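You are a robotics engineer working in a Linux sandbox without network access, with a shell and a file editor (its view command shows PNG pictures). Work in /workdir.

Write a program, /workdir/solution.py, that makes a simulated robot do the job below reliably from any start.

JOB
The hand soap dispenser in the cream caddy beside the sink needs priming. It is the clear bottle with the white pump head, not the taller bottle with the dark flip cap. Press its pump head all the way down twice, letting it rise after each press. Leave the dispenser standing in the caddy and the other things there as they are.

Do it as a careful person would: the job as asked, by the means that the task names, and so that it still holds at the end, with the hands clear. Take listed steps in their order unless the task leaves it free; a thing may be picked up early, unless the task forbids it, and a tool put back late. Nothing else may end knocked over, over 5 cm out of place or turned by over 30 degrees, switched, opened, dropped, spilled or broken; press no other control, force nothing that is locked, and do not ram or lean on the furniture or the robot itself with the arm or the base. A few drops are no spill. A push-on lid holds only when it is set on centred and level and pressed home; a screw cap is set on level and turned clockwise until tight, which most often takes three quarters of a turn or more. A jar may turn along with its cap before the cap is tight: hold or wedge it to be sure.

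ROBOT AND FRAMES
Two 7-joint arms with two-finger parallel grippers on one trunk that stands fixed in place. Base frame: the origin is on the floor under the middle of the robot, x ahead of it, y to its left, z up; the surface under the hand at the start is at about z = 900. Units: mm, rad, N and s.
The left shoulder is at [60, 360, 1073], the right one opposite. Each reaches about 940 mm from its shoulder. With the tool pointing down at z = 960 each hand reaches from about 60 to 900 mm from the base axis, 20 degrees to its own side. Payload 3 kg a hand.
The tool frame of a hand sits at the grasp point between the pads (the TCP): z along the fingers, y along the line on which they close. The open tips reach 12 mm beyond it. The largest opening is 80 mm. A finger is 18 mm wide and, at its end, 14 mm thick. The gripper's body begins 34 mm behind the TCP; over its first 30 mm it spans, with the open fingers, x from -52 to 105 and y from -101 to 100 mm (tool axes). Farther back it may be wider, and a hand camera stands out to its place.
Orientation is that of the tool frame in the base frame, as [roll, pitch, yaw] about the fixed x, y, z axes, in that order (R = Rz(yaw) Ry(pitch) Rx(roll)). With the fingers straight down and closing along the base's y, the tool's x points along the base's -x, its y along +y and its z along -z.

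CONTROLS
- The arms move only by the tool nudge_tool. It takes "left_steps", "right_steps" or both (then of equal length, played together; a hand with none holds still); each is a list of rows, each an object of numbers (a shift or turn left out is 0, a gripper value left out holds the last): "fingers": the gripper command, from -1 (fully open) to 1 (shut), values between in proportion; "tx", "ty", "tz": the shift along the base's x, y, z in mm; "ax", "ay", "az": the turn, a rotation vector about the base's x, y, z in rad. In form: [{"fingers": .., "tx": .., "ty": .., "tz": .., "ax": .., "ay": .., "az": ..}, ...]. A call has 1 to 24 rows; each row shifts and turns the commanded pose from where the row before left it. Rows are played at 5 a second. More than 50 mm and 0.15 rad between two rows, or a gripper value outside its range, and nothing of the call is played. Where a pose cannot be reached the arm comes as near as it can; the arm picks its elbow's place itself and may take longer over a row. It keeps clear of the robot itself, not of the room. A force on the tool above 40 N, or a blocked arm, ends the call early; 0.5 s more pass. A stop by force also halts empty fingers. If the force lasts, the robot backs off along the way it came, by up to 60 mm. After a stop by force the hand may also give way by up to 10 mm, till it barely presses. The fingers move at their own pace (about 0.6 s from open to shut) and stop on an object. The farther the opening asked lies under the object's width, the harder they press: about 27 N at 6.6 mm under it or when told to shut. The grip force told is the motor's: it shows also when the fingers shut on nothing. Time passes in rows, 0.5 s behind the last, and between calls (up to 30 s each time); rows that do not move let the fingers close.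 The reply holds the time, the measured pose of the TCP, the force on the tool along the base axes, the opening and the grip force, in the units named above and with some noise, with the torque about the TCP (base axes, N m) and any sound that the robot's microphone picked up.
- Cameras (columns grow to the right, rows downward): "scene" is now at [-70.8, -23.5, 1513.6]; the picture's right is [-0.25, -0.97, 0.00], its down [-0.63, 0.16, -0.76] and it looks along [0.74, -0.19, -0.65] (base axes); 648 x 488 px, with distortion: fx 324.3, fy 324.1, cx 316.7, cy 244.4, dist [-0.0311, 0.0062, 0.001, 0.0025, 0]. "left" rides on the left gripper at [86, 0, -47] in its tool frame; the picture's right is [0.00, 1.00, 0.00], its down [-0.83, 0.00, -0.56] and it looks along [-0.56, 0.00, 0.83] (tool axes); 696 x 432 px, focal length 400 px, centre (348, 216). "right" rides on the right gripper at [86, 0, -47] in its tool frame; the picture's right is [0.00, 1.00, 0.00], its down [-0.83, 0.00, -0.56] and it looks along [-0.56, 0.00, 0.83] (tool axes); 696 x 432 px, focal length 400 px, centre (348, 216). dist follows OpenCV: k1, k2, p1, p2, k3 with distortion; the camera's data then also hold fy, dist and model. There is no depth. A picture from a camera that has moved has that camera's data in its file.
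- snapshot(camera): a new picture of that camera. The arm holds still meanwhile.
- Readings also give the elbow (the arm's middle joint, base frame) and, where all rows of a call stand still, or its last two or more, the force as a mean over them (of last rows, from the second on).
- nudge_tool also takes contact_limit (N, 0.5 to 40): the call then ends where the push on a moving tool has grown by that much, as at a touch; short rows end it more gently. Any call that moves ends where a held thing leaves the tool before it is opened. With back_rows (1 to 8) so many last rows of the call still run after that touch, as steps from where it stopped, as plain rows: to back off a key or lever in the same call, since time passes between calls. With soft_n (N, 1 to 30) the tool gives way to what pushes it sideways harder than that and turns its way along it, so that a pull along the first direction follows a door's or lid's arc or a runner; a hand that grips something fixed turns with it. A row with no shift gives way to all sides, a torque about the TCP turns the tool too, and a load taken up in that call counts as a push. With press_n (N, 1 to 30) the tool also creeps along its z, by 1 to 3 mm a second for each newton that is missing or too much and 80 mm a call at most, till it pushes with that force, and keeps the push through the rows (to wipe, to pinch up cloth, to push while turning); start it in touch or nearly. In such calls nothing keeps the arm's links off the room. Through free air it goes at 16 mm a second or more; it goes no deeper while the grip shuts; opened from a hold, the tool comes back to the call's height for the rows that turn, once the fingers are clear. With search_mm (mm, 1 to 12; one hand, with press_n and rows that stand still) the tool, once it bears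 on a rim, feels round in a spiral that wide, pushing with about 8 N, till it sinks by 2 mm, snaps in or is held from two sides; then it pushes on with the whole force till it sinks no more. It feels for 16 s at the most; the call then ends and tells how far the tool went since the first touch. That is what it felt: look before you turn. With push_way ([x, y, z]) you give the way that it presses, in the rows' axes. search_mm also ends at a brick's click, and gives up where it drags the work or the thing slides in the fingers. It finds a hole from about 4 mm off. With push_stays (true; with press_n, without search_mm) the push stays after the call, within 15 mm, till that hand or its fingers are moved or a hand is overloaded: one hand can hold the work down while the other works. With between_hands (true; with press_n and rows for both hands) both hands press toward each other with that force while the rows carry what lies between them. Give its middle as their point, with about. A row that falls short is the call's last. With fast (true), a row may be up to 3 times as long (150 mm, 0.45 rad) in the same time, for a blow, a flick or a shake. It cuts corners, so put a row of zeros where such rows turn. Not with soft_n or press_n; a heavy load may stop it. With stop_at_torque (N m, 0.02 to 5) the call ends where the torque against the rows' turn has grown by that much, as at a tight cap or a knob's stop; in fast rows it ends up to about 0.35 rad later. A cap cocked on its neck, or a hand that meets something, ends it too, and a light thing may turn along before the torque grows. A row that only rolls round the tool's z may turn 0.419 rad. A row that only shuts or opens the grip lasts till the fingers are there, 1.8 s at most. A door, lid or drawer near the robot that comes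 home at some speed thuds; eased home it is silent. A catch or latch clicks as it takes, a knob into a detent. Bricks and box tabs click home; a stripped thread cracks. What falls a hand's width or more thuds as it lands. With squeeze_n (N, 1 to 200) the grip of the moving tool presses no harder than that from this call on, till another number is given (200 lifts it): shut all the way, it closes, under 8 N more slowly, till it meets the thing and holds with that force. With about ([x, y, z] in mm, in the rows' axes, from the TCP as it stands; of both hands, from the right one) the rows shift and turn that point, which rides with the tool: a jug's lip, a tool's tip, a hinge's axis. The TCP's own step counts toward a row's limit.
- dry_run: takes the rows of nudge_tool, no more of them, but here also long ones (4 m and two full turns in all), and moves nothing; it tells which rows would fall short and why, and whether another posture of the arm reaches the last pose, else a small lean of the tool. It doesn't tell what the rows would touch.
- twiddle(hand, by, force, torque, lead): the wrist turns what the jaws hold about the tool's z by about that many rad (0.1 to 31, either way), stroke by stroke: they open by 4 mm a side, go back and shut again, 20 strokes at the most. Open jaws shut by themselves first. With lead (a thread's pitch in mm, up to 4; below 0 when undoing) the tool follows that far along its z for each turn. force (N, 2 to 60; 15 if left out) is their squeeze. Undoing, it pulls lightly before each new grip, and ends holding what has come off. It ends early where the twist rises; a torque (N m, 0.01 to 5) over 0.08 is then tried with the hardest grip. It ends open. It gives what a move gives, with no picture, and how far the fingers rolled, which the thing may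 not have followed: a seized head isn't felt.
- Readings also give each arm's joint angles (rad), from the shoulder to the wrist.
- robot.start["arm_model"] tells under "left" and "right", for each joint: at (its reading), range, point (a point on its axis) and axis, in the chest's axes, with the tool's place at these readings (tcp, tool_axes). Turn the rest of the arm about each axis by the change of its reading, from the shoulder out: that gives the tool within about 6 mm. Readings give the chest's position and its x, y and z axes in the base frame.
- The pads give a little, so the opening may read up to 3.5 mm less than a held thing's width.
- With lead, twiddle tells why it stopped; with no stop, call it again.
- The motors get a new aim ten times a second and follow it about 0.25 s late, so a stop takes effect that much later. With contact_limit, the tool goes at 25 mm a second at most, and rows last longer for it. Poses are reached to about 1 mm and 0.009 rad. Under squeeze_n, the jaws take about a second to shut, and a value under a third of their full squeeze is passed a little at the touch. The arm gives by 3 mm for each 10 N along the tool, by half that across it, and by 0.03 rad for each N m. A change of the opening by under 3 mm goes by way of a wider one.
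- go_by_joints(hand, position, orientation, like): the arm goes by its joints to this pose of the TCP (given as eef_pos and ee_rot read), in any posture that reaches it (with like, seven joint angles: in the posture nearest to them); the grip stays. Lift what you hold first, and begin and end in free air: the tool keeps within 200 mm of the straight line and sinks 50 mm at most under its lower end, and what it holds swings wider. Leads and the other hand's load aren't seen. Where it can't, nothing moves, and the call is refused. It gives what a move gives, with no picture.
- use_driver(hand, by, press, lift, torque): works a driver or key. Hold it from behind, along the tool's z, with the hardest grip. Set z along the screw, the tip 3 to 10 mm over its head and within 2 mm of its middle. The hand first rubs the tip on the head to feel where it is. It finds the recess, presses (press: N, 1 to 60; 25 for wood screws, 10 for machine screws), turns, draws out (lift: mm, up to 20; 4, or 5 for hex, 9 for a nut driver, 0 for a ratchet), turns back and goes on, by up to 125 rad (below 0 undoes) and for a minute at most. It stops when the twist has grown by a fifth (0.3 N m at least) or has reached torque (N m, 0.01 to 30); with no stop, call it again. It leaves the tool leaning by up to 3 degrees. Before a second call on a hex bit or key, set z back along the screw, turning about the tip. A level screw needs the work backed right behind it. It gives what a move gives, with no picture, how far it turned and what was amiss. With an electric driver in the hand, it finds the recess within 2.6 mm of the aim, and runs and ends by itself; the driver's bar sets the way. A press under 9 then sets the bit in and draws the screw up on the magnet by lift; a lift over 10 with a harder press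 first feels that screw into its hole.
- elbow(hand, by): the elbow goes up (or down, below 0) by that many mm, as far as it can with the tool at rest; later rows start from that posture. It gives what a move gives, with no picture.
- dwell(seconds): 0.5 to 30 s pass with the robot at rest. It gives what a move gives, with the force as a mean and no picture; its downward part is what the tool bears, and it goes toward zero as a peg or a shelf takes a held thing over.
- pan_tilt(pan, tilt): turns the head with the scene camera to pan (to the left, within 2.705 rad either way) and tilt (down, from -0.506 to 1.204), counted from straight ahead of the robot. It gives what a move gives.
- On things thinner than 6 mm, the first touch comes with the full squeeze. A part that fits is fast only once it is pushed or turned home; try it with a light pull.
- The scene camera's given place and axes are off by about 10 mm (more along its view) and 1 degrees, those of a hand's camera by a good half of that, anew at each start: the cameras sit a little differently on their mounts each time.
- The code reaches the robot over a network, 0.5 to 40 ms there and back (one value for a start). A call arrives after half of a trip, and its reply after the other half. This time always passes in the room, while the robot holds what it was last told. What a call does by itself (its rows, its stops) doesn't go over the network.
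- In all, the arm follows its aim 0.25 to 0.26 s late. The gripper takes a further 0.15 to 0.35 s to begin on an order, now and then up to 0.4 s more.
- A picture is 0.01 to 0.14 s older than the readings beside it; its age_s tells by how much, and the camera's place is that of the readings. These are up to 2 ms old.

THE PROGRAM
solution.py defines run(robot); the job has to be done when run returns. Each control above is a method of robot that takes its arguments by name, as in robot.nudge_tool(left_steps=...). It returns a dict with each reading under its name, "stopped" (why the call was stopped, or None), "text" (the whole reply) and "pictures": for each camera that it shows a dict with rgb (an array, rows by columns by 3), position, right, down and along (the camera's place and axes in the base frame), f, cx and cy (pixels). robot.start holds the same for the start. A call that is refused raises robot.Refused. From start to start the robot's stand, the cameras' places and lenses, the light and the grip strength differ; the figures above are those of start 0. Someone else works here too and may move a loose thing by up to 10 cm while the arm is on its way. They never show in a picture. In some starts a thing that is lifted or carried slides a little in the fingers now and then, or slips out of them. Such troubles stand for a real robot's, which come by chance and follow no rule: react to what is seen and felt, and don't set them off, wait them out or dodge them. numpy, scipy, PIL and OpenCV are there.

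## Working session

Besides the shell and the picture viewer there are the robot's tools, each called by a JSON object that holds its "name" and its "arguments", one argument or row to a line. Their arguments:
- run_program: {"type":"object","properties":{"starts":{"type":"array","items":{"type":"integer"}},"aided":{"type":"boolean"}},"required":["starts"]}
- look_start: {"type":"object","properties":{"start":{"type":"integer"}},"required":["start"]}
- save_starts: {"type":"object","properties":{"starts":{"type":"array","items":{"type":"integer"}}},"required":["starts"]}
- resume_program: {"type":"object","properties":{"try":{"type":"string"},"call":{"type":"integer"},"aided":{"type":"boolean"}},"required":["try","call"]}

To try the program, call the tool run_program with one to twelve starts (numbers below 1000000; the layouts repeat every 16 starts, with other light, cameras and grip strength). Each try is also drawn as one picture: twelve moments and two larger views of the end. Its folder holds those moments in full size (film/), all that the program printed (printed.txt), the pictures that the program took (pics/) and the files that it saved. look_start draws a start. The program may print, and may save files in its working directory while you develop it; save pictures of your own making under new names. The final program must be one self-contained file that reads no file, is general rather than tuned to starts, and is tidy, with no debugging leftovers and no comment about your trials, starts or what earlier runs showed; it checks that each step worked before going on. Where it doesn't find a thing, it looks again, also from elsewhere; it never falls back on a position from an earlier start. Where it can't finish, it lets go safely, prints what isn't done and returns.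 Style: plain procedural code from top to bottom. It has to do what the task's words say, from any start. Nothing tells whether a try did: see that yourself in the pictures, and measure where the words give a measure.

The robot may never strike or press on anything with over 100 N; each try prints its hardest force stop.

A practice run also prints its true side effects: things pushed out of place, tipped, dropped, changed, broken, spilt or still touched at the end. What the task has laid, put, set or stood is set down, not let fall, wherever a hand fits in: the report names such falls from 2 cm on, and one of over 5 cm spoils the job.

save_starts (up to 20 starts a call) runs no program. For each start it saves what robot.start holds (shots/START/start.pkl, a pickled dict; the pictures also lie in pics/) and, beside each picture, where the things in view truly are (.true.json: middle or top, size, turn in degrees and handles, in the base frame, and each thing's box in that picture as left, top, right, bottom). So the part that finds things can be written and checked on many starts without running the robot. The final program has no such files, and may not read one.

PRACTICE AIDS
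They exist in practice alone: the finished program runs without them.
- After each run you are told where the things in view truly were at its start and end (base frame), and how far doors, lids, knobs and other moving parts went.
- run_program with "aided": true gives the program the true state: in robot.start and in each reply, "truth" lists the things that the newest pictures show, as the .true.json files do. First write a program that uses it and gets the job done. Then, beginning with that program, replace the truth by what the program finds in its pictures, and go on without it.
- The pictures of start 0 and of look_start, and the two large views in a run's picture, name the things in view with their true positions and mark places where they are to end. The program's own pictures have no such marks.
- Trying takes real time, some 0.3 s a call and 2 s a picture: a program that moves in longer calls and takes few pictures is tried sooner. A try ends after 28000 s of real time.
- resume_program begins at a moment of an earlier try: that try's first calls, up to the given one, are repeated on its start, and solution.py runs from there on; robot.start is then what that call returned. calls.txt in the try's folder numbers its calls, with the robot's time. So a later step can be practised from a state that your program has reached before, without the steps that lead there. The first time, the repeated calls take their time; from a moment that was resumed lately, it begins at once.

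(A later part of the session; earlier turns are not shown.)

```bash
cd /workdir; cat dev/kin.py; cat dev/clear3.py; cat runs/006_start0/printed.txt; cat shots/0/pics/000_scene.true.json | head -c 3000; ls runs/006_start0 runs/006_start0/pics
```

```text
import pickle,numpy as np
from scipy.spatial.transform import Rotation as Rot
from scipy.optimize import least_squares
d=pickle.load(open('/workdir/shots/0/start.pkl','rb'))
M=d['arm_model']['right']; chest=np.array(d['chest position'])
def fk(q,M=M):
    R=np.eye(3);t=np.zeros(3);pts=[]
    for i in range(7):
        p=np.array(M['point'][i]);a=np.array(M['axis'][i]);a/=np.linalg.norm(a)
        pts.append(R@p+t+chest)
        Ri=Rot.from_rotvec(a*(q[i]-M['at'][i])).as_matrix()
        t=R@(p-Ri@p)+t;R=R@Ri
    return R@np.array(M['tcp'])+t+chest,R@np.array(M['tool_axes']).T,pts
def ori(az,tilt,roll):
    return (Rot.from_euler('z',az,degrees=True)*Rot.from_euler('y',180-tilt,degrees=True)*Rot.from_euler('z',roll,degrees=True)).as_matrix()
lo,hi=np.array(M['range']).T
def ik(p,R,q0=None):
    q0=np.array(M['at']) if q0 is None else q0
    def r(q):
        a,b,_=fk(q);return np.r_[a-p,200*Rot.from_matrix(b@R.T).as_rotvec(),0.5*(q-q0)]
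    s=least_squares(r,q0,bounds=(lo,hi))
    return s.x,np.linalg.norm(s.fun[:6])
if __name__=='__main__':
    np.set_printoptions(precision=2,suppress=True,linewidth=200)
    print(ori(0,0,0), ori(0,45,0))
    for x in (749,849,900):
      for az in (20,45,60,80):
        for tilt in (20,35,45,60):
            R=ori(az,tilt,0);q,e=ik(np.array([x,-8,1085])-12*R[:,2],R)
            print(x,az,tilt,round(e,1),q,fk(q)[2][4].round(),fk(q)[2][3].round())
import sys;sys.path.insert(0,'dev')
s=open('dev/clear2.py').read();exec(s[:s.index('res=[]')])
import aided as A
def cl(p,R): return {k:round(dist((v-p)@R,B)) for k,v in O.items()}
def path(a,b):
    w=Rot.from_matrix(b[1]@a[1].T).as_rotvec()
    c=[cl(a[0]+t*(b[0]-a[0]),Rot.from_rotvec(t*w).as_matrix()@a[1]) for t in np.linspace(0,1,12)]
    return {k:min(x[k] for x in c) for k in O}
Z=np.zeros(3);R=ori(72,55,45);low=R@A.TIP
W=[A.view_pose(Z+[-80,8,-30],62,32,15,330),A.view_pose(Z,62,26,15,225),A.view_pose(Z,30,30,10,215),(Z-low+[-25,-70,45],R),(Z-low+[0,0,15],R),(Z-low+[0,0,-14],R)]
for a,b in zip(W,W[1:]): print(path(a,b))
print('out',path(W[3],(Z-low+[-120,-130,120],R)),path((Z-low+[-120,-130,120],R),A.view_pose(Z+[-80,8,-30],20,38,0,370)))
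for az,tilt,roll in [(72,55,45),(75,57,45),(72,58,45),(72,62,45),(68,62,45),(64,62,45),(60,62,45),(55,50,-75),(55,45,-90)]:
    R=ori(az,tilt,roll);cs=np.array([[sx*9,sy*14,12] for sx in(-1,1) for sy in(-1,1)])@R.T;low=cs[cs[:,2]<cs[:,2].min()+.1].mean(0)
    print(az,tilt,roll,cl(Z-low+[0,0,-14],R),[(dy,round(ik(np.array([849,-8+dy,1102])-low,R)[1])) for dy in (0,40,70,100)])
right err [-0.9 -3.4 -0.4] 0.006 None [0.347, -0.342, 0.223, 2.016, 0.014, 1.157, 0.216] 2.0
right err [-0.5  1.2  2.4] 0.007 None [0.382, -0.304, 0.084, 2.025, 0.009, 1.084, -0.4] 4.2
right err [ 1.5  0.8 -2. ] 0.004 None [0.365, -0.099, -0.145, 1.878, 0.435, 1.22, -0.796] 6.2
right err [-0.4  1.7  1.6] 0.007 None [0.562, 0.143, -0.141, 1.731, 0.223, 0.831, -0.094] 10.3
right err [-0.4  0.1 -2.4] 0.009 None [0.312, 0.264, -0.035, 1.733, 1.121, 0.853, -0.84] 12.5
[(-3.8, 3.5, 2.7), (-5.9, 5.4, 4.5), (-8.1, 7.1, 6.5), (-11.0, 8.9, 8.8), (-13.3, 10.5, 11.0), (-14.0, 16.9, 11.0)] [-0.3, -0.2, 16.9]
[(-3.4, 3.2, 2.4), (-5.8, 4.9, 4.3), (-8.4, 6.8, 6.8), (-11.3, 9.9, 9.4), (-13.3, 11.5, 11.0), (-13.7, 16.1, 11.0)] [-2.8, -0.5, 16.1]
right err [-1.9 -0.7 -1.5] 0.001 None [0.276, -0.11, -0.068, 2.023, 1.045, 0.953, -0.789] 39.8
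{"time_s": 0.0, "things": [{"name": "hand soap pump", "centre": [748.0, -11.0, 1082.0], "handles": [[749.0, -8.0, 1087.0]], "moves": "slides", "axis": [0.0, 0.0, -1.0], "now": -0.0, "shut_open": [0.0, 11.0], "box": [235, 176, 250, 185]}, {"name": "tap spout", "centre": [625.0, 603.0, 1206.0], "handles": [[533.0, 603.0, 1197.0]], "moves": "turns", "axis": [0.0, 0.0, 1.0], "pivot": [697.0, 603.0, 1066.0], "now": 0.0, "shut_open": [0.0, 50.0]}, {"name": "flip cap", "centre": [695.0, 17.0, 1113.0], "handles": [[703.0, 23.0, 1121.0]], "moves": "turns", "axis": [-0.62, 0.78, 0.0], "pivot": [685.0, 8.0, 1106.0], "now": 138.0, "shut_open": [0.0, 150.0], "box": [224, 174, 234, 185]}, {"name": "tap lever", "centre": [695.0, 531.0, 1042.0], "handles": [[693.0, 526.0, 1041.0]], "moves": "turns", "axis": [-1.0, 0.0, 0.0], "pivot": [697.0, 546.0, 1043.0], "now": -0.0, "shut_open": [0.0, 50.0], "box": [16, 230, 30, 235]}, {"name": "tap heat knob", "centre": [697.0, 550.0, 1039.0], "handles": [[697.0, 551.0, 1039.0]], "moves": "turns", "axis": [0.0, -0.69, 0.72], "pivot": [697.0, 558.0, 1031.0], "now": 0.0, "shut_open": [0.0, 70.0], "box": [6, 227, 23, 241]}, {"name": "cleaning cloth", "centre": [631.0, -54.0, 992.0], "corners": [[735.0, -36.0, 988.0], [543.0, -2.0, 985.0], [527.0, -76.0, 998.0], [716.0, -123.0, 997.0]], "top_z": 1015.0, "box": [249, 203, 286, 259]}, {"name": "sponge cloth", "centre": [721.0, 60.0, 963.0], "corners": [[744.0, 30.0, 1022.0], [723.0, 96.0, 1022.0], [701.0, 88.0, 1022.0], [711.0, 26.0, 1022.0]], "top_z": 1023.0, "box": [205, 200, 239, 240]}, {"name": "washing-up liquid bottle", "centre": [674.0, 0.0, 1005.0], "size": [74.0, 44.0, 204.0], "yaw": 0.0, "tilt": 0, "foot_top_z": [903.0, 1107.0], "box": [231, 183, 252, 239]}, {"name": "scouring sponge", "centre":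 [664.0, 46.0, 951.0], "corners": [[696.0, 29.0, 916.0], [695.0, 63.0, 985.0], [634.0, 63.0, 983.0], [633.0, 29.0, 917.0]], "top_z": 998.0, "box": [219, 218, 237, 241]}]}runs/006_start0:
calls.txt
film
film.png
log.pkl
pics
printed.txt
solution.py

runs/006_start0/pics:
000_left.json
000_left.png
000_right.json
000_right.png
000_scene.json
000_scene.png
002_right.json
002_right.png
004_right.json
004_right.png
007_right.json
007_right.png
009_right.json
009_right.png
011_right.json
011_right.png
014_right.json
014_right.png
016_right.json
016_right.png
026_right.json
026_right.png
028_right.json
028_right.png
036_right.json
036_right.png
039_right.json
039_right.png
```

View /workdir/start0/pics/000_scene.png

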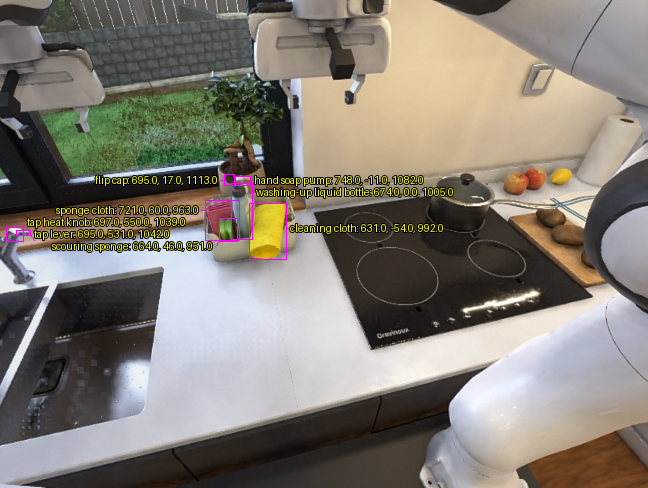

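```bash
cd /workdir; python -c "
from PIL import Image
import glob
fs=['002','004','007','009','011','014','016','026','028']
ims=[Image.open(f'runs/006_start0/pics/{f}_right.png').resize((522,324)) for f in fs]
M=Image.new('RGB',(522*3,324*3))
for i,m in enumerate(ims): M.paste(m,(522*(i%3),324*(i//3)))
M.save('dev/a.png')
"
cat > solution.py <<'E'
import numpy as np
def run(robot):
    for rows in ([{'tx':50}],[{'tx':900}],[{'tx':50},{'tx':500,'ax':1.0}]):
        r=robot.dry_run(right_steps=rows)
        print({k:v for k,v in r.items() if k not in('pictures','truth')})
    r=robot.pan_tilt(pan=0,tilt=0.55)
    print(r.keys(), r['pictures'].keys())
    r=robot.nudge_tool(right_steps=[{'tx':50}]*14)
    print({k:v for k,v in r.items() if k not in('pictures','truth')})
    r=robot.dwell(seconds=0.5)
    print({k:v for k,v in r.items() if k not in('pictures','truth')})
E
sed -i "s/\[{'tx':50}\]\*14/[{'tz':50}]*14/" solution.py
```

```text
(no output)
```

View /workdir/dev/a.png

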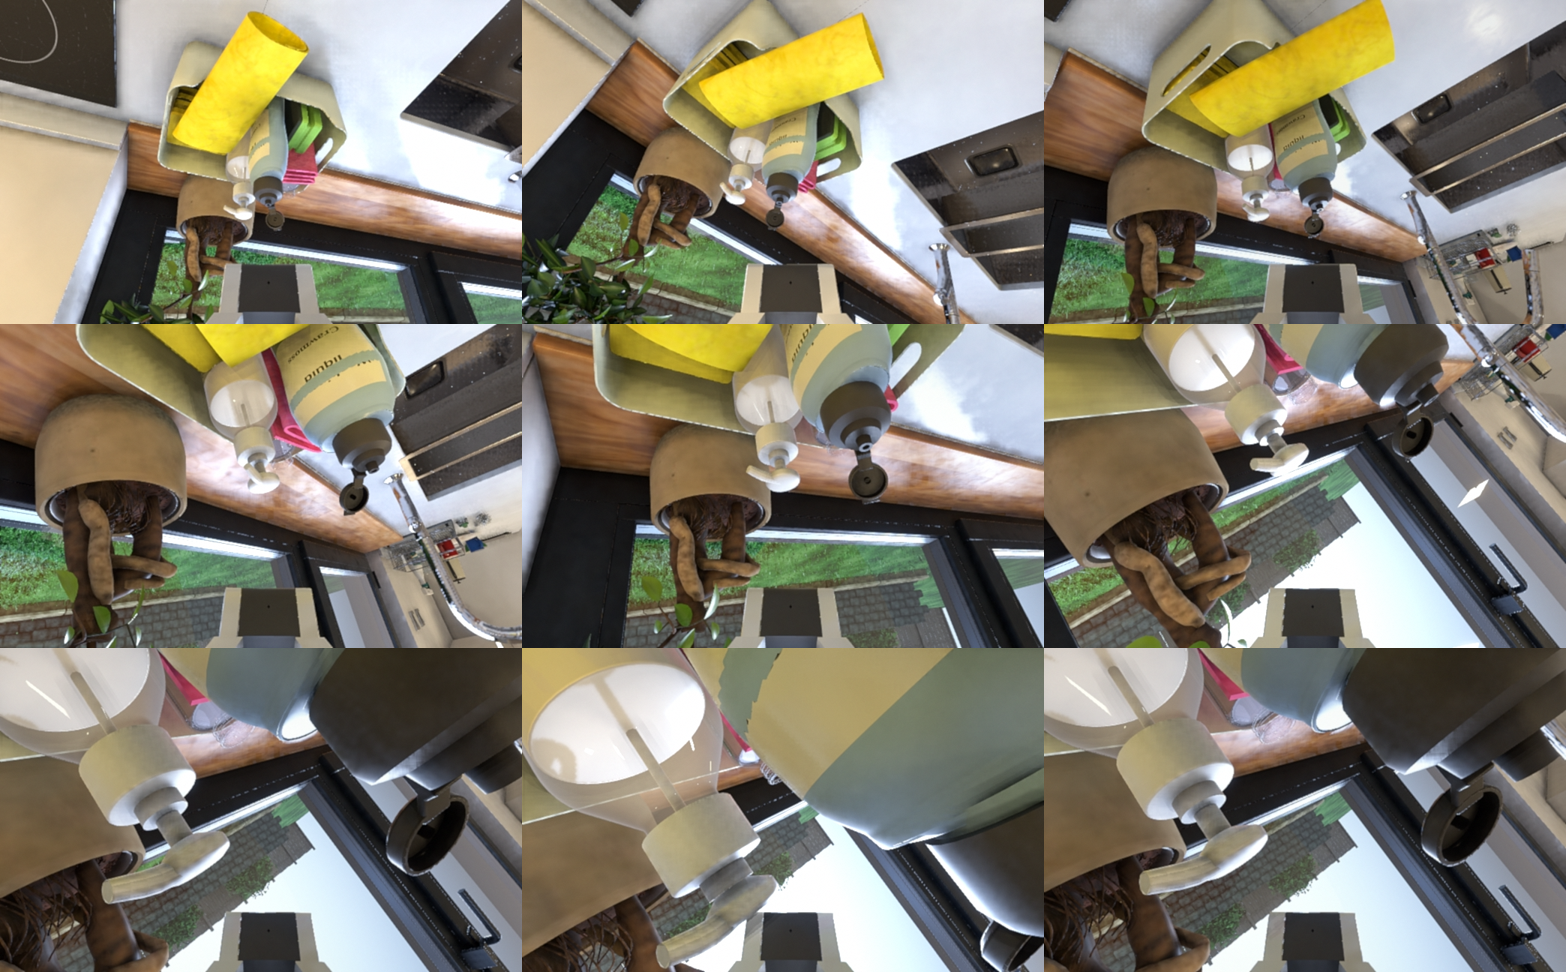

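{"name": "run_program", "arguments": {
  "starts": [0],
  "aided": true
}}

```text
start 0: the program ran to its end; ended at 3 s after 6 calls; force stops 0; side effects: none; picture: runs/007_start0/film.png
truly, at the start (base frame, mm): hand soap pump middle [748.0, -11.0, 1082.0], slid to -0.0 (shut 0.0, open 11.0); tap spout middle [625.0, 603.0, 1206.0], turned to 0.0 degrees (shut 0.0, open 50.0); flip cap middle [695.0, 17.0, 1113.0], turned to 138.0 degrees (shut 0.0, open 150.0); tap lever middle [695.0, 531.0, 1042.0], turned to -0.0 degrees (shut 0.0, open 50.0); tap heat knob middle [697.0, 550.0, 1039.0], turned to 0.0 degrees (shut 0.0, open 70.0); cleaning cloth middle [631.0, -54.0, 992.0]; sponge cloth middle [721.0, 60.0, 963.0]; washing-up liquid bottle middle [674.0, 0.0, 1005.0], turned 0.0 degrees; scouring sponge middle [664.0, 46.0, 951.0]
truly, at the end (base frame, mm): hand soap pump middle [748.0, -11.0, 1082.0], slid to -0.0 (shut 0.0, open 11.0); tap spout middle [625.0, 603.0, 1206.0], turned to 0.0 degrees (shut 0.0, open 50.0); flip cap middle [695.0, 17.0, 1113.0], turned to 138.0 degrees (shut 0.0, open 150.0); tap lever middle [695.0, 531.0, 1042.0], turned to -0.0 degrees (shut 0.0, open 50.0); tap heat knob middle [697.0, 550.0, 1039.0], turned to 0.0 degrees (shut 0.0, open 70.0); cleaning cloth middle [631.0, -54.0, 992.0]; sponge cloth middle [721.0, 60.0, 963.0]; washing-up liquid bottle middle [674.0, 0.0, 1005.0], turned 0.0 degrees; scouring sponge middle [664.0, 46.0, 951.0]
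truly, parts that move: hand soap pump slides from 0 (shut) to 11 (open) mm: -0 at the start, -0 to -0 on the way, -0 at the end; tap spout turns from 0 (shut) to 50 (open) degrees: 0 at the start, 0 to 0 on the way, 0 at the end; flip cap turns from 0 (shut) to 150 (open) degrees: 138 at the start, 138 to 138 on the way, 138 at the end; tap lever turns from 0 (shut) to 50 (open) degrees: -0 at the start, -0 to -0 on the way, -0 at the end; tap heat knob turns from 0 (shut) to 70 (open) degrees: 0 at the start, 0 to 0 on the way, 0 at the end
, 'right_force': [-0.5, 0.6, 0.4], 'right_wrist_torque': [-0.03, 0.0, 0.0], 'right_finger_gap': 80.1, 'right_gripper_force': 0.0, 'right_joint angles': [0.262, -0.239, 0.162, 1.553, 0.042, 1.829, 0.426], 'right_elbow': [59.7, -346.7, 1398.5], "right joints allow a turn about the tool's z of": [1.745, -4.189], 'the right wrist leant on something, up to 51 N': '', 'chest position': [-0.0, 0.1, 1073.1], 'chest axes': [[1.0, 0.0, 0.0], [0.0, 1.0, -0.0001], [0.0, 0.0001, 1.0]], 'head pan, tilt': [0.0, 0.55], 'stops so far': 1, 'stopped in row 2 (right hand)': 'the arm was blocked (hand on something outside); the commanded pose is now the measured one'}
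{'stopped': None, 'text': 't: 3.2\nleft_eef_pos: [583.7, 293.7, 1316.7]\nleft_ee_rot: [-3.141, 0.0, 3.142]\nleft_force: [1.3, 0.4, 0.3]\nleft_mean force: [-0.02, 0.32, 0.11]\nleft_wrist_torque: [0.01, -0.04, -0.02]\nleft_finger_gap: 79.9\nleft_gripper_force: 0.0\nleft_joint angles: [0.103, -0.04, 0.023, 1.48, 0.0, 1.702, 0.126]\nleft_elbow: [129.9, 350.2, 1394.8]\nright_eef_pos: [457.4, -160.4, 1367.8]\nright_ee_rot: [3.141, -0.005, -3.138]\nright_force: [-1.1, -0.5, -0.4]\nright_mean force: [-0.01, 0.14, 0.29]\nright_wrist_torque: [0.0, 0.0, 0.0]\nright_finger_gap: 80.1\nright_gripper_force: 0.0\nright_joint angles: [0.262, -0.239, 0.162, 1.553, 0.042, 1.829, 0.426]\nright_elbow: [59.7, -346.7, 1398.5]\nthe right wrist leant on something, up to 5 N\nchest position: [-0.0, 0.0, 1073.1]\nchest axes: [[1.0, 0.0, 0.0], [0.0, 1.0, 0.0], [0.0, 0.0, 1.0]]\nhead pan, tilt: [0.0, 0.55]\nstops so far: 1', 't': 3.2, 'left_eef_pos': [583.7, 293.7, 1316.7], 'left_ee_rot': [-3.141, 0.0, 3.142], 'left_force': [1.3, 0.4, 0.3], 'left_mean force': [-0.02, 0.32, 0.11], 'left_wrist_torque': [0.01, -0.04, -0.02], 'left_finger_gap': 79.9, 'left_gripper_force': 0.0, 'left_joint angles': [0.103, -0.04, 0.023, 1.48, 0.0, 1.702, 0.126], 'left_elbow': [129.9, 350.2, 1394.8], 'right_eef_pos': [457.4, -160.4, 1367.8], 'right_ee_rot': [3.141, -0.005, -3.138], 'right_force': [-1.1, -0.5, -0.4], 'right_mean force': [-0.01, 0.14, 0.29], 'right_wrist_torque': [0.0, 0.0, 0.0], 'right_finger_gap': 80.1, 'right_gripper_force': 0.0, 'right_joint angles': [0.262, -0.239, 0.162, 1.553, 0.042, 1.829, 0.426], 'right_elbow': [59.7, -346.7, 1398.5], 'the right wrist leant on something, up to 5 N': '', 'chest position': [-0.0, 0.0, 1073.1], 'chest axes': [[1.0, 0.0, 0.0], [0.0, 1.0, 0.0], [0.0, 0.0, 1.0]], 'head pan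, tilt': [0.0, 0.55], 'stops so far': 1}
```

```bash
cd /workdir; head -c 3500 runs/007_start0/printed.txt; echo; cat runs/007_start0/calls.txt; python - <<'E'
import pickle,glob
for f in sorted(glob.glob('runs/006_start*/log.pkl')):
    L=pickle.load(open(f,'rb'))
    print(f,[k for tag,r,s in L for k in r if 'lean' in k or 'stop' in k and k!='stopped'], {r.get('stops so far') for _,r,_ in L})
for s in range(16):
    d=pickle.load(open(f'shots/{s}/start.pkl','rb'))
    print(s,d['right_eef_pos'],d['right_elbow'],d['left_eef_pos'],d['head pan, tilt'])
E
```

```text
{'stopped': None, 'text': 'every row is in reach', 'every row is in reach': ''}
{'stopped': None, 'text': 'right hand would fall short: row 1 (row 1: the arm is stretched; short by 723.0 mm and 0.0 rad; no clear posture reaches the last pose from here)', 'right hand would fall short': 'row 1 (row 1: the arm is stretched; short by 723.0 mm and 0.0 rad; no clear posture reaches the last pose from here)'}
{'stopped': None, 'text': 'right hand would fall short: row 2 (row 2: the arm is stretched; short by 333.0 mm and 0.663 rad; no clear posture reaches the last pose from here)', 'right hand would fall short': 'row 2 (row 2: the arm is stretched; short by 333.0 mm and 0.663 rad; no clear posture reaches the last pose from here)'}
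dict_keys(['stopped', 'text', 't', 'left_eef_pos', 'left_ee_rot', 'left_force', 'left_wrist_torque', 'left_finger_gap', 'left_gripper_force', 'left_joint angles', 'left_elbow', 'right_eef_pos', 'right_ee_rot', 'right_force', 'right_wrist_torque', 'right_finger_gap', 'right_gripper_force', 'right_joint angles', 'right_elbow', 'chest position', 'chest axes', 'head pan, tilt', 'truth', 'pictures']) dict_keys([])
{'stopped': 'stopped in row 2 (right hand): the arm was blocked (hand on something outside); the commanded pose is now the measured one', 'text': "t: 2.1\nleft_eef_pos: [583.7, 293.7, 1316.7]\nleft_ee_rot: [-3.141, 0.0, 3.142]\nleft_force: [-0.1, -0.1, -0.1]\nleft_wrist_torque: [-0.02, 0.02, 0.05]\nleft_finger_gap: 79.9\nleft_gripper_force: 0.1\nleft_joint angles: [0.103, -0.04, 0.023, 1.48, 0.0, 1.702, 0.126]\nleft_elbow: [129.9, 350.2, 1394.8]\nright_eef_pos: [457.2, -160.4, 1367.8]\nright_ee_rot: [-3.141, -0.007, -3.138]\nright_force: [-0.5, 0.6, 0.4]\nright_wrist_torque: [-0.03, 0.0, 0.0]\nright_finger_gap: 80.1\nright_gripper_force: 0.0\nright_joint angles: [0.262, -0.239, 0.162, 1.553, 0.042, 1.829, 0.426]\nright_elbow: [59.7, -346.7, 1398.5]\nright joints allow a turn about the tool's z of: [1.745, -4.189]\nthe right wrist leant on something, up to 51 N\nchest position: [-0.0, 0.1, 1073.1]\nchest axes: [[1.0, 0.0, 0.0], [0.0, 1.0, -0.0001], [0.0, 0.0001, 1.0]]\nhead pan, tilt: [0.0, 0.55]\nstops so far: 1\nstopped in row 2 (right hand): the arm was blocked (hand on something outside); the commanded pose is now the measured one", 't': 2.1, 'left_eef_pos': [583.7, 293.7, 1316.7], 'left_ee_rot': [-3.141, 0.0, 3.142], 'left_force': [-0.1, -0.1, -0.1], 'left_wrist_torque': [-0.02, 0.02, 0.05], 'left_finger_gap': 79.9, 'left_gripper_force': 0.1, 'left_joint angles':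 [0.103, -0.04, 0.023, 1.48, 0.0, 1.702, 0.126], 'left_elbow': [129.9, 350.2, 1394.8], 'right_eef_pos': [457.2, -160.4, 1367.8], 'right_ee_rot': [-3.141, -0.007, -3.138], 'right_force': [-0.5, 0.6, 0.4], 'right_wrist_torque': [-0.03, 0.0, 0.0], 'right_finger_gap': 80.1, 'right_gripper_force': 0.0, 'right_joint angles': [0.262, -0.239, 0.162, 1.553, 0.042, 1.829, 0.426], 'right_elbow': [59.7, -346.7, 1398.5], "right joints allow a turn about the tool's z of": [1.745, -4.189], 'the right wrist leant on something, up to 51 N': '', 'chest position': [-0.0, 0.1, 1073.1], 'chest axes': [[1.0, 0.0, 0.0], [0.0, 1.0, -0.0001], [0.0, 0.0001, 1.0]], 'head pan, tilt': [0.0, 0.55], 'stops so far': 1, 'stopped in row 2 (right hand)': 'the arm was blocked (hand on something outside); the commanded pose is now the measured one'}
{'stopped': None, 'text': 't: 3.2\nleft_eef_pos: [583.7, 293.7, 1316.7]\nleft_ee_rot: [-3.141, 0.0, 3.142]\nleft_force: [1.3, 0.4, 0.3]\n
1 0.1 s dry_run
2 0.1 s dry_run
3 0.1 s dry_run
4 1.3 s pan_tilt
5 2.1 s nudge_tool
6 3.2 s dwell
runs/006_start0/log.pkl [] {None}
runs/006_start1/log.pkl [] {None}
runs/006_start12/log.pkl [] {None}
runs/006_start2/log.pkl [] {None}
runs/006_start4/log.pkl [] {None}
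runs/006_start5/log.pkl [] {None}
runs/006_start8/log.pkl [] {None}
runs/006_start9/log.pkl [] {None}
0 [457.5, -161.3, 1363.9] [57.4, -346.0, 1399.5] [583.5, 293.4, 1316.9] [-0.248, 0.709]
1 [588.2, -292.1, 1305.2] [133.0, -349.7, 1390.7] [462.6, 228.5, 1291.0] [0.171, 0.311]
2 [374.7, -167.7, 1359.2] [-15.8, -368.8, 1392.5] [447.4, 187.9, 1369.6] [0.054, 0.639]
3 [381.3, -152.1, 1374.9] [4.0, -366.9, 1393.8] [457.3, 162.4, 1290.9] [0.099, 0.504]
4 [555.8, -239.6, 1303.0] [105.2, -348.2, 1398.1] [462.1, 148.0, 1302.2] [-0.312, 0.714]
5 [366.7, -185.1, 1373.8] [-19.6, -372.7, 1388.7] [585.7, 202.1, 1314.4] [0.035, 0.438]
6 [455.2, -167.6, 1356.0] [49.1, -351.9, 1398.8] [461.4, 150.1, 1298.6] [-0.26, 0.361]
7 [521.2, -211.3, 1286.7] [74.4, -345.5, 1400.1] [507.1, 247.7, 1340.6] [-0.216, 0.36]
8 [493.9, -250.0, 1298.9] [40.3, -353.7, 1399.4] [528.4, 269.4, 1348.6] [-0.246, 0.527]
9 [575.0, -245.6, 1283.8] [118.5, -341.4, 1394.6] [463.0, 145.1, 1364.1] [0.265, 0.557]
10 [469.5, -258.8, 1288.4] [13.6, -354.5, 1395.5] [499.4, 193.5, 1373.2] [0.101, 0.567]
11 [554.4, -199.5, 1282.7] [107.9, -340.3, 1395.1] [600.8, 203.6, 1267.8] [0.117, 0.489]
12 [374.1, -169.2, 1362.5] [-13.3, -375.2, 1390.0] [515.8, 235.2, 1270.7] [-0.326, 0.264]
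13 [452.4, -175.2, 1320.3] [30.6, -353.2, 1398.5] [583.4, 253.6, 1277.1] [-0.002, 0.213]
14 [604.3, -292.6, 1271.0] [139.2, -349.8, 1390.4] [514.0, 168.7, 1290.9] [-0.197, 0.211]
15 [435.4, -213.8, 1340.1] [7.1, -353.4, 1395.7] [460.6, 152.4, 1344.7] [-0.113, 0.293]
```

View /workdir/runs/007_start0/film.png

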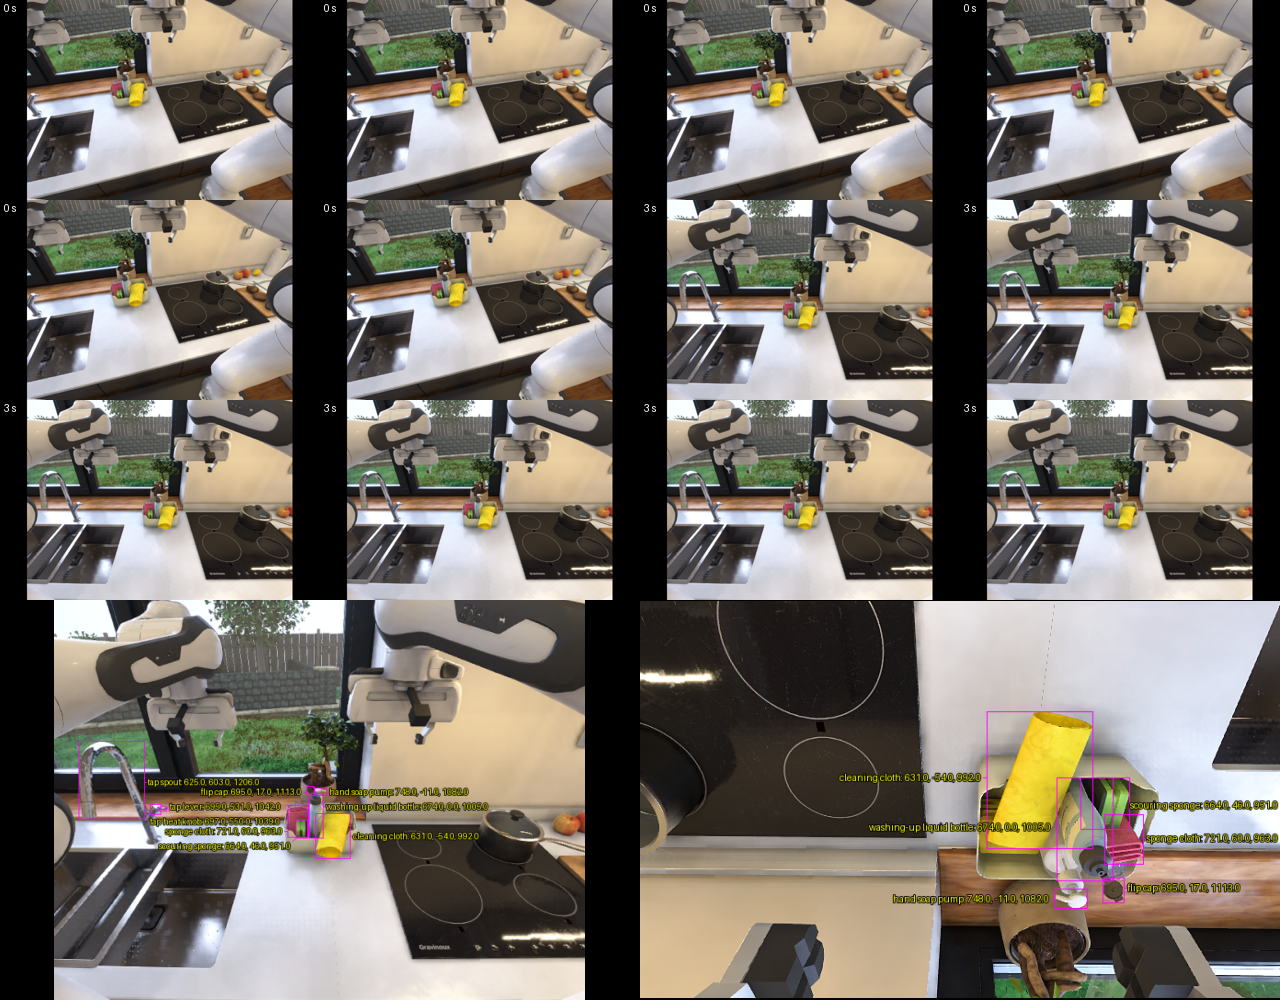

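```bash
cd /workdir; cat > solution.py <<'E'
import numpy as np
def run(robot):
    robot.nudge_tool(right_steps=[{'tz':-35,'tx':-10}]*4+[{}]*2)
    robot.pan_tilt(pan=-0.4,tilt=-0.1)
    robot.snapshot(camera='scene')
    robot.pan_tilt(pan=0.3,tilt=-0.1)
    robot.snapshot(camera='scene')
E
```

```text
(no output)
```

{"name": "run_program", "arguments": {
  "starts": [0],
  "aided": true
}}

```text
start 0: the program ran to its end; ended at 5 s after 5 calls; force stops 0; side effects: none; picture: runs/008_start0/film.png
truly, at the start (base frame, mm): hand soap pump middle [748.0, -11.0, 1082.0], slid to -0.0 (shut 0.0, open 11.0); tap spout middle [625.0, 603.0, 1206.0], turned to 0.0 degrees (shut 0.0, open 50.0); flip cap middle [695.0, 17.0, 1113.0], turned to 138.0 degrees (shut 0.0, open 150.0); tap lever middle [695.0, 531.0, 1042.0], turned to -0.0 degrees (shut 0.0, open 50.0); tap heat knob middle [697.0, 550.0, 1039.0], turned to 0.0 degrees (shut 0.0, open 70.0); cleaning cloth middle [631.0, -54.0, 992.0]; sponge cloth middle [721.0, 60.0, 963.0]; washing-up liquid bottle middle [674.0, 0.0, 1005.0], turned 0.0 degrees; scouring sponge middle [664.0, 46.0, 951.0]
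truly, at the end (base frame, mm): hand soap pump middle [748.0, -11.0, 1082.0], slid to -0.0 (shut 0.0, open 11.0); tap spout middle [625.0, 603.0, 1206.0], turned to 0.0 degrees (shut 0.0, open 50.0); cleaning cloth middle [631.0, -54.0, 992.0]; flip cap middle [695.0, 17.0, 1113.0], turned to 138.0 degrees (shut 0.0, open 150.0); tap lever middle [695.0, 531.0, 1042.0], turned to -0.0 degrees (shut 0.0, open 50.0); washing-up liquid bottle middle [674.0, 0.0, 1005.0], turned 0.0 degrees; tap heat knob middle [697.0, 550.0, 1039.0], turned to 0.0 degrees (shut 0.0, open 70.0); scouring sponge middle [732.0, -85.0, 958.0]; scouring sponge middle [664.0, 46.0, 951.0]; sink caddy middle [705.0, -17.0, 952.0], turned -90.0 degrees; sponge cloth middle [721.0, 60.0, 963.0]; scouring sponge middle [735.0, -84.0, 922.0]; hand soap bottle middle [749.0, -8.0, 984.0], turned -90.0 degrees
truly, parts that move: hand soap pump slides from 0 (shut) to 11 (open) mm: -0 at the start, -0 to -0 on the way, -0 at the end; tap spout turns from 0 (shut) to 50 (open) degrees: 0 at the start, 0 to 0 on the way, 0 at the end; flip cap turns from 0 (shut) to 150 (open) degrees: 138 at the start, 138 to 138 on the way, 138 at the end; tap lever turns from 0 (shut) to 50 (open) degrees: -0 at the start, -0 to -0 on the way, -0 at the end; tap heat knob turns from 0 (shut) to 70 (open) degrees: 0 at the start, 0 to 0 on the way, 0 at the end; hob power key slides from 0 (shut) to 2 (open) mm: -0 at the start, -0 to -0 on the way, -0 at the end; hob minus key slides from 0 (shut) to 2 (open) mm: -0 at the start, -0 to -0 on the way, -0 at the end
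```

```bash
cd /workdir; ls runs/008_start0/pics; python -c "
from PIL import Image
import glob
fs=sorted(glob.glob('runs/008_start0/pics/*_scene.png'))[1:]
M=Image.new('RGB',(648*2,488))
for i,f in enumerate(fs): M.paste(Image.open(f),(648*i,0))
M.save('dev/a.png')
"; cat runs/008_start0/pics/003_scene.json
```

```text
000_left.json
000_left.png
000_right.json
000_right.png
000_scene.json
000_scene.png
003_scene.json
003_scene.png
005_scene.json
005_scene.png
{"position": [-69.9, -39.7, 1598.1], "right": [-0.3895, -0.921, 0.0], "down": [0.0902, -0.0382, -0.9952], "along": [0.9166, -0.3876, 0.0979], "f": 324.3, "cx": 316.7, "cy": 244.4, "fy": 324.1, "dist": [-0.0311, 0.0062, 0.001, 0.0025, 0], "model": "radial", "age_s": 0.034}
```

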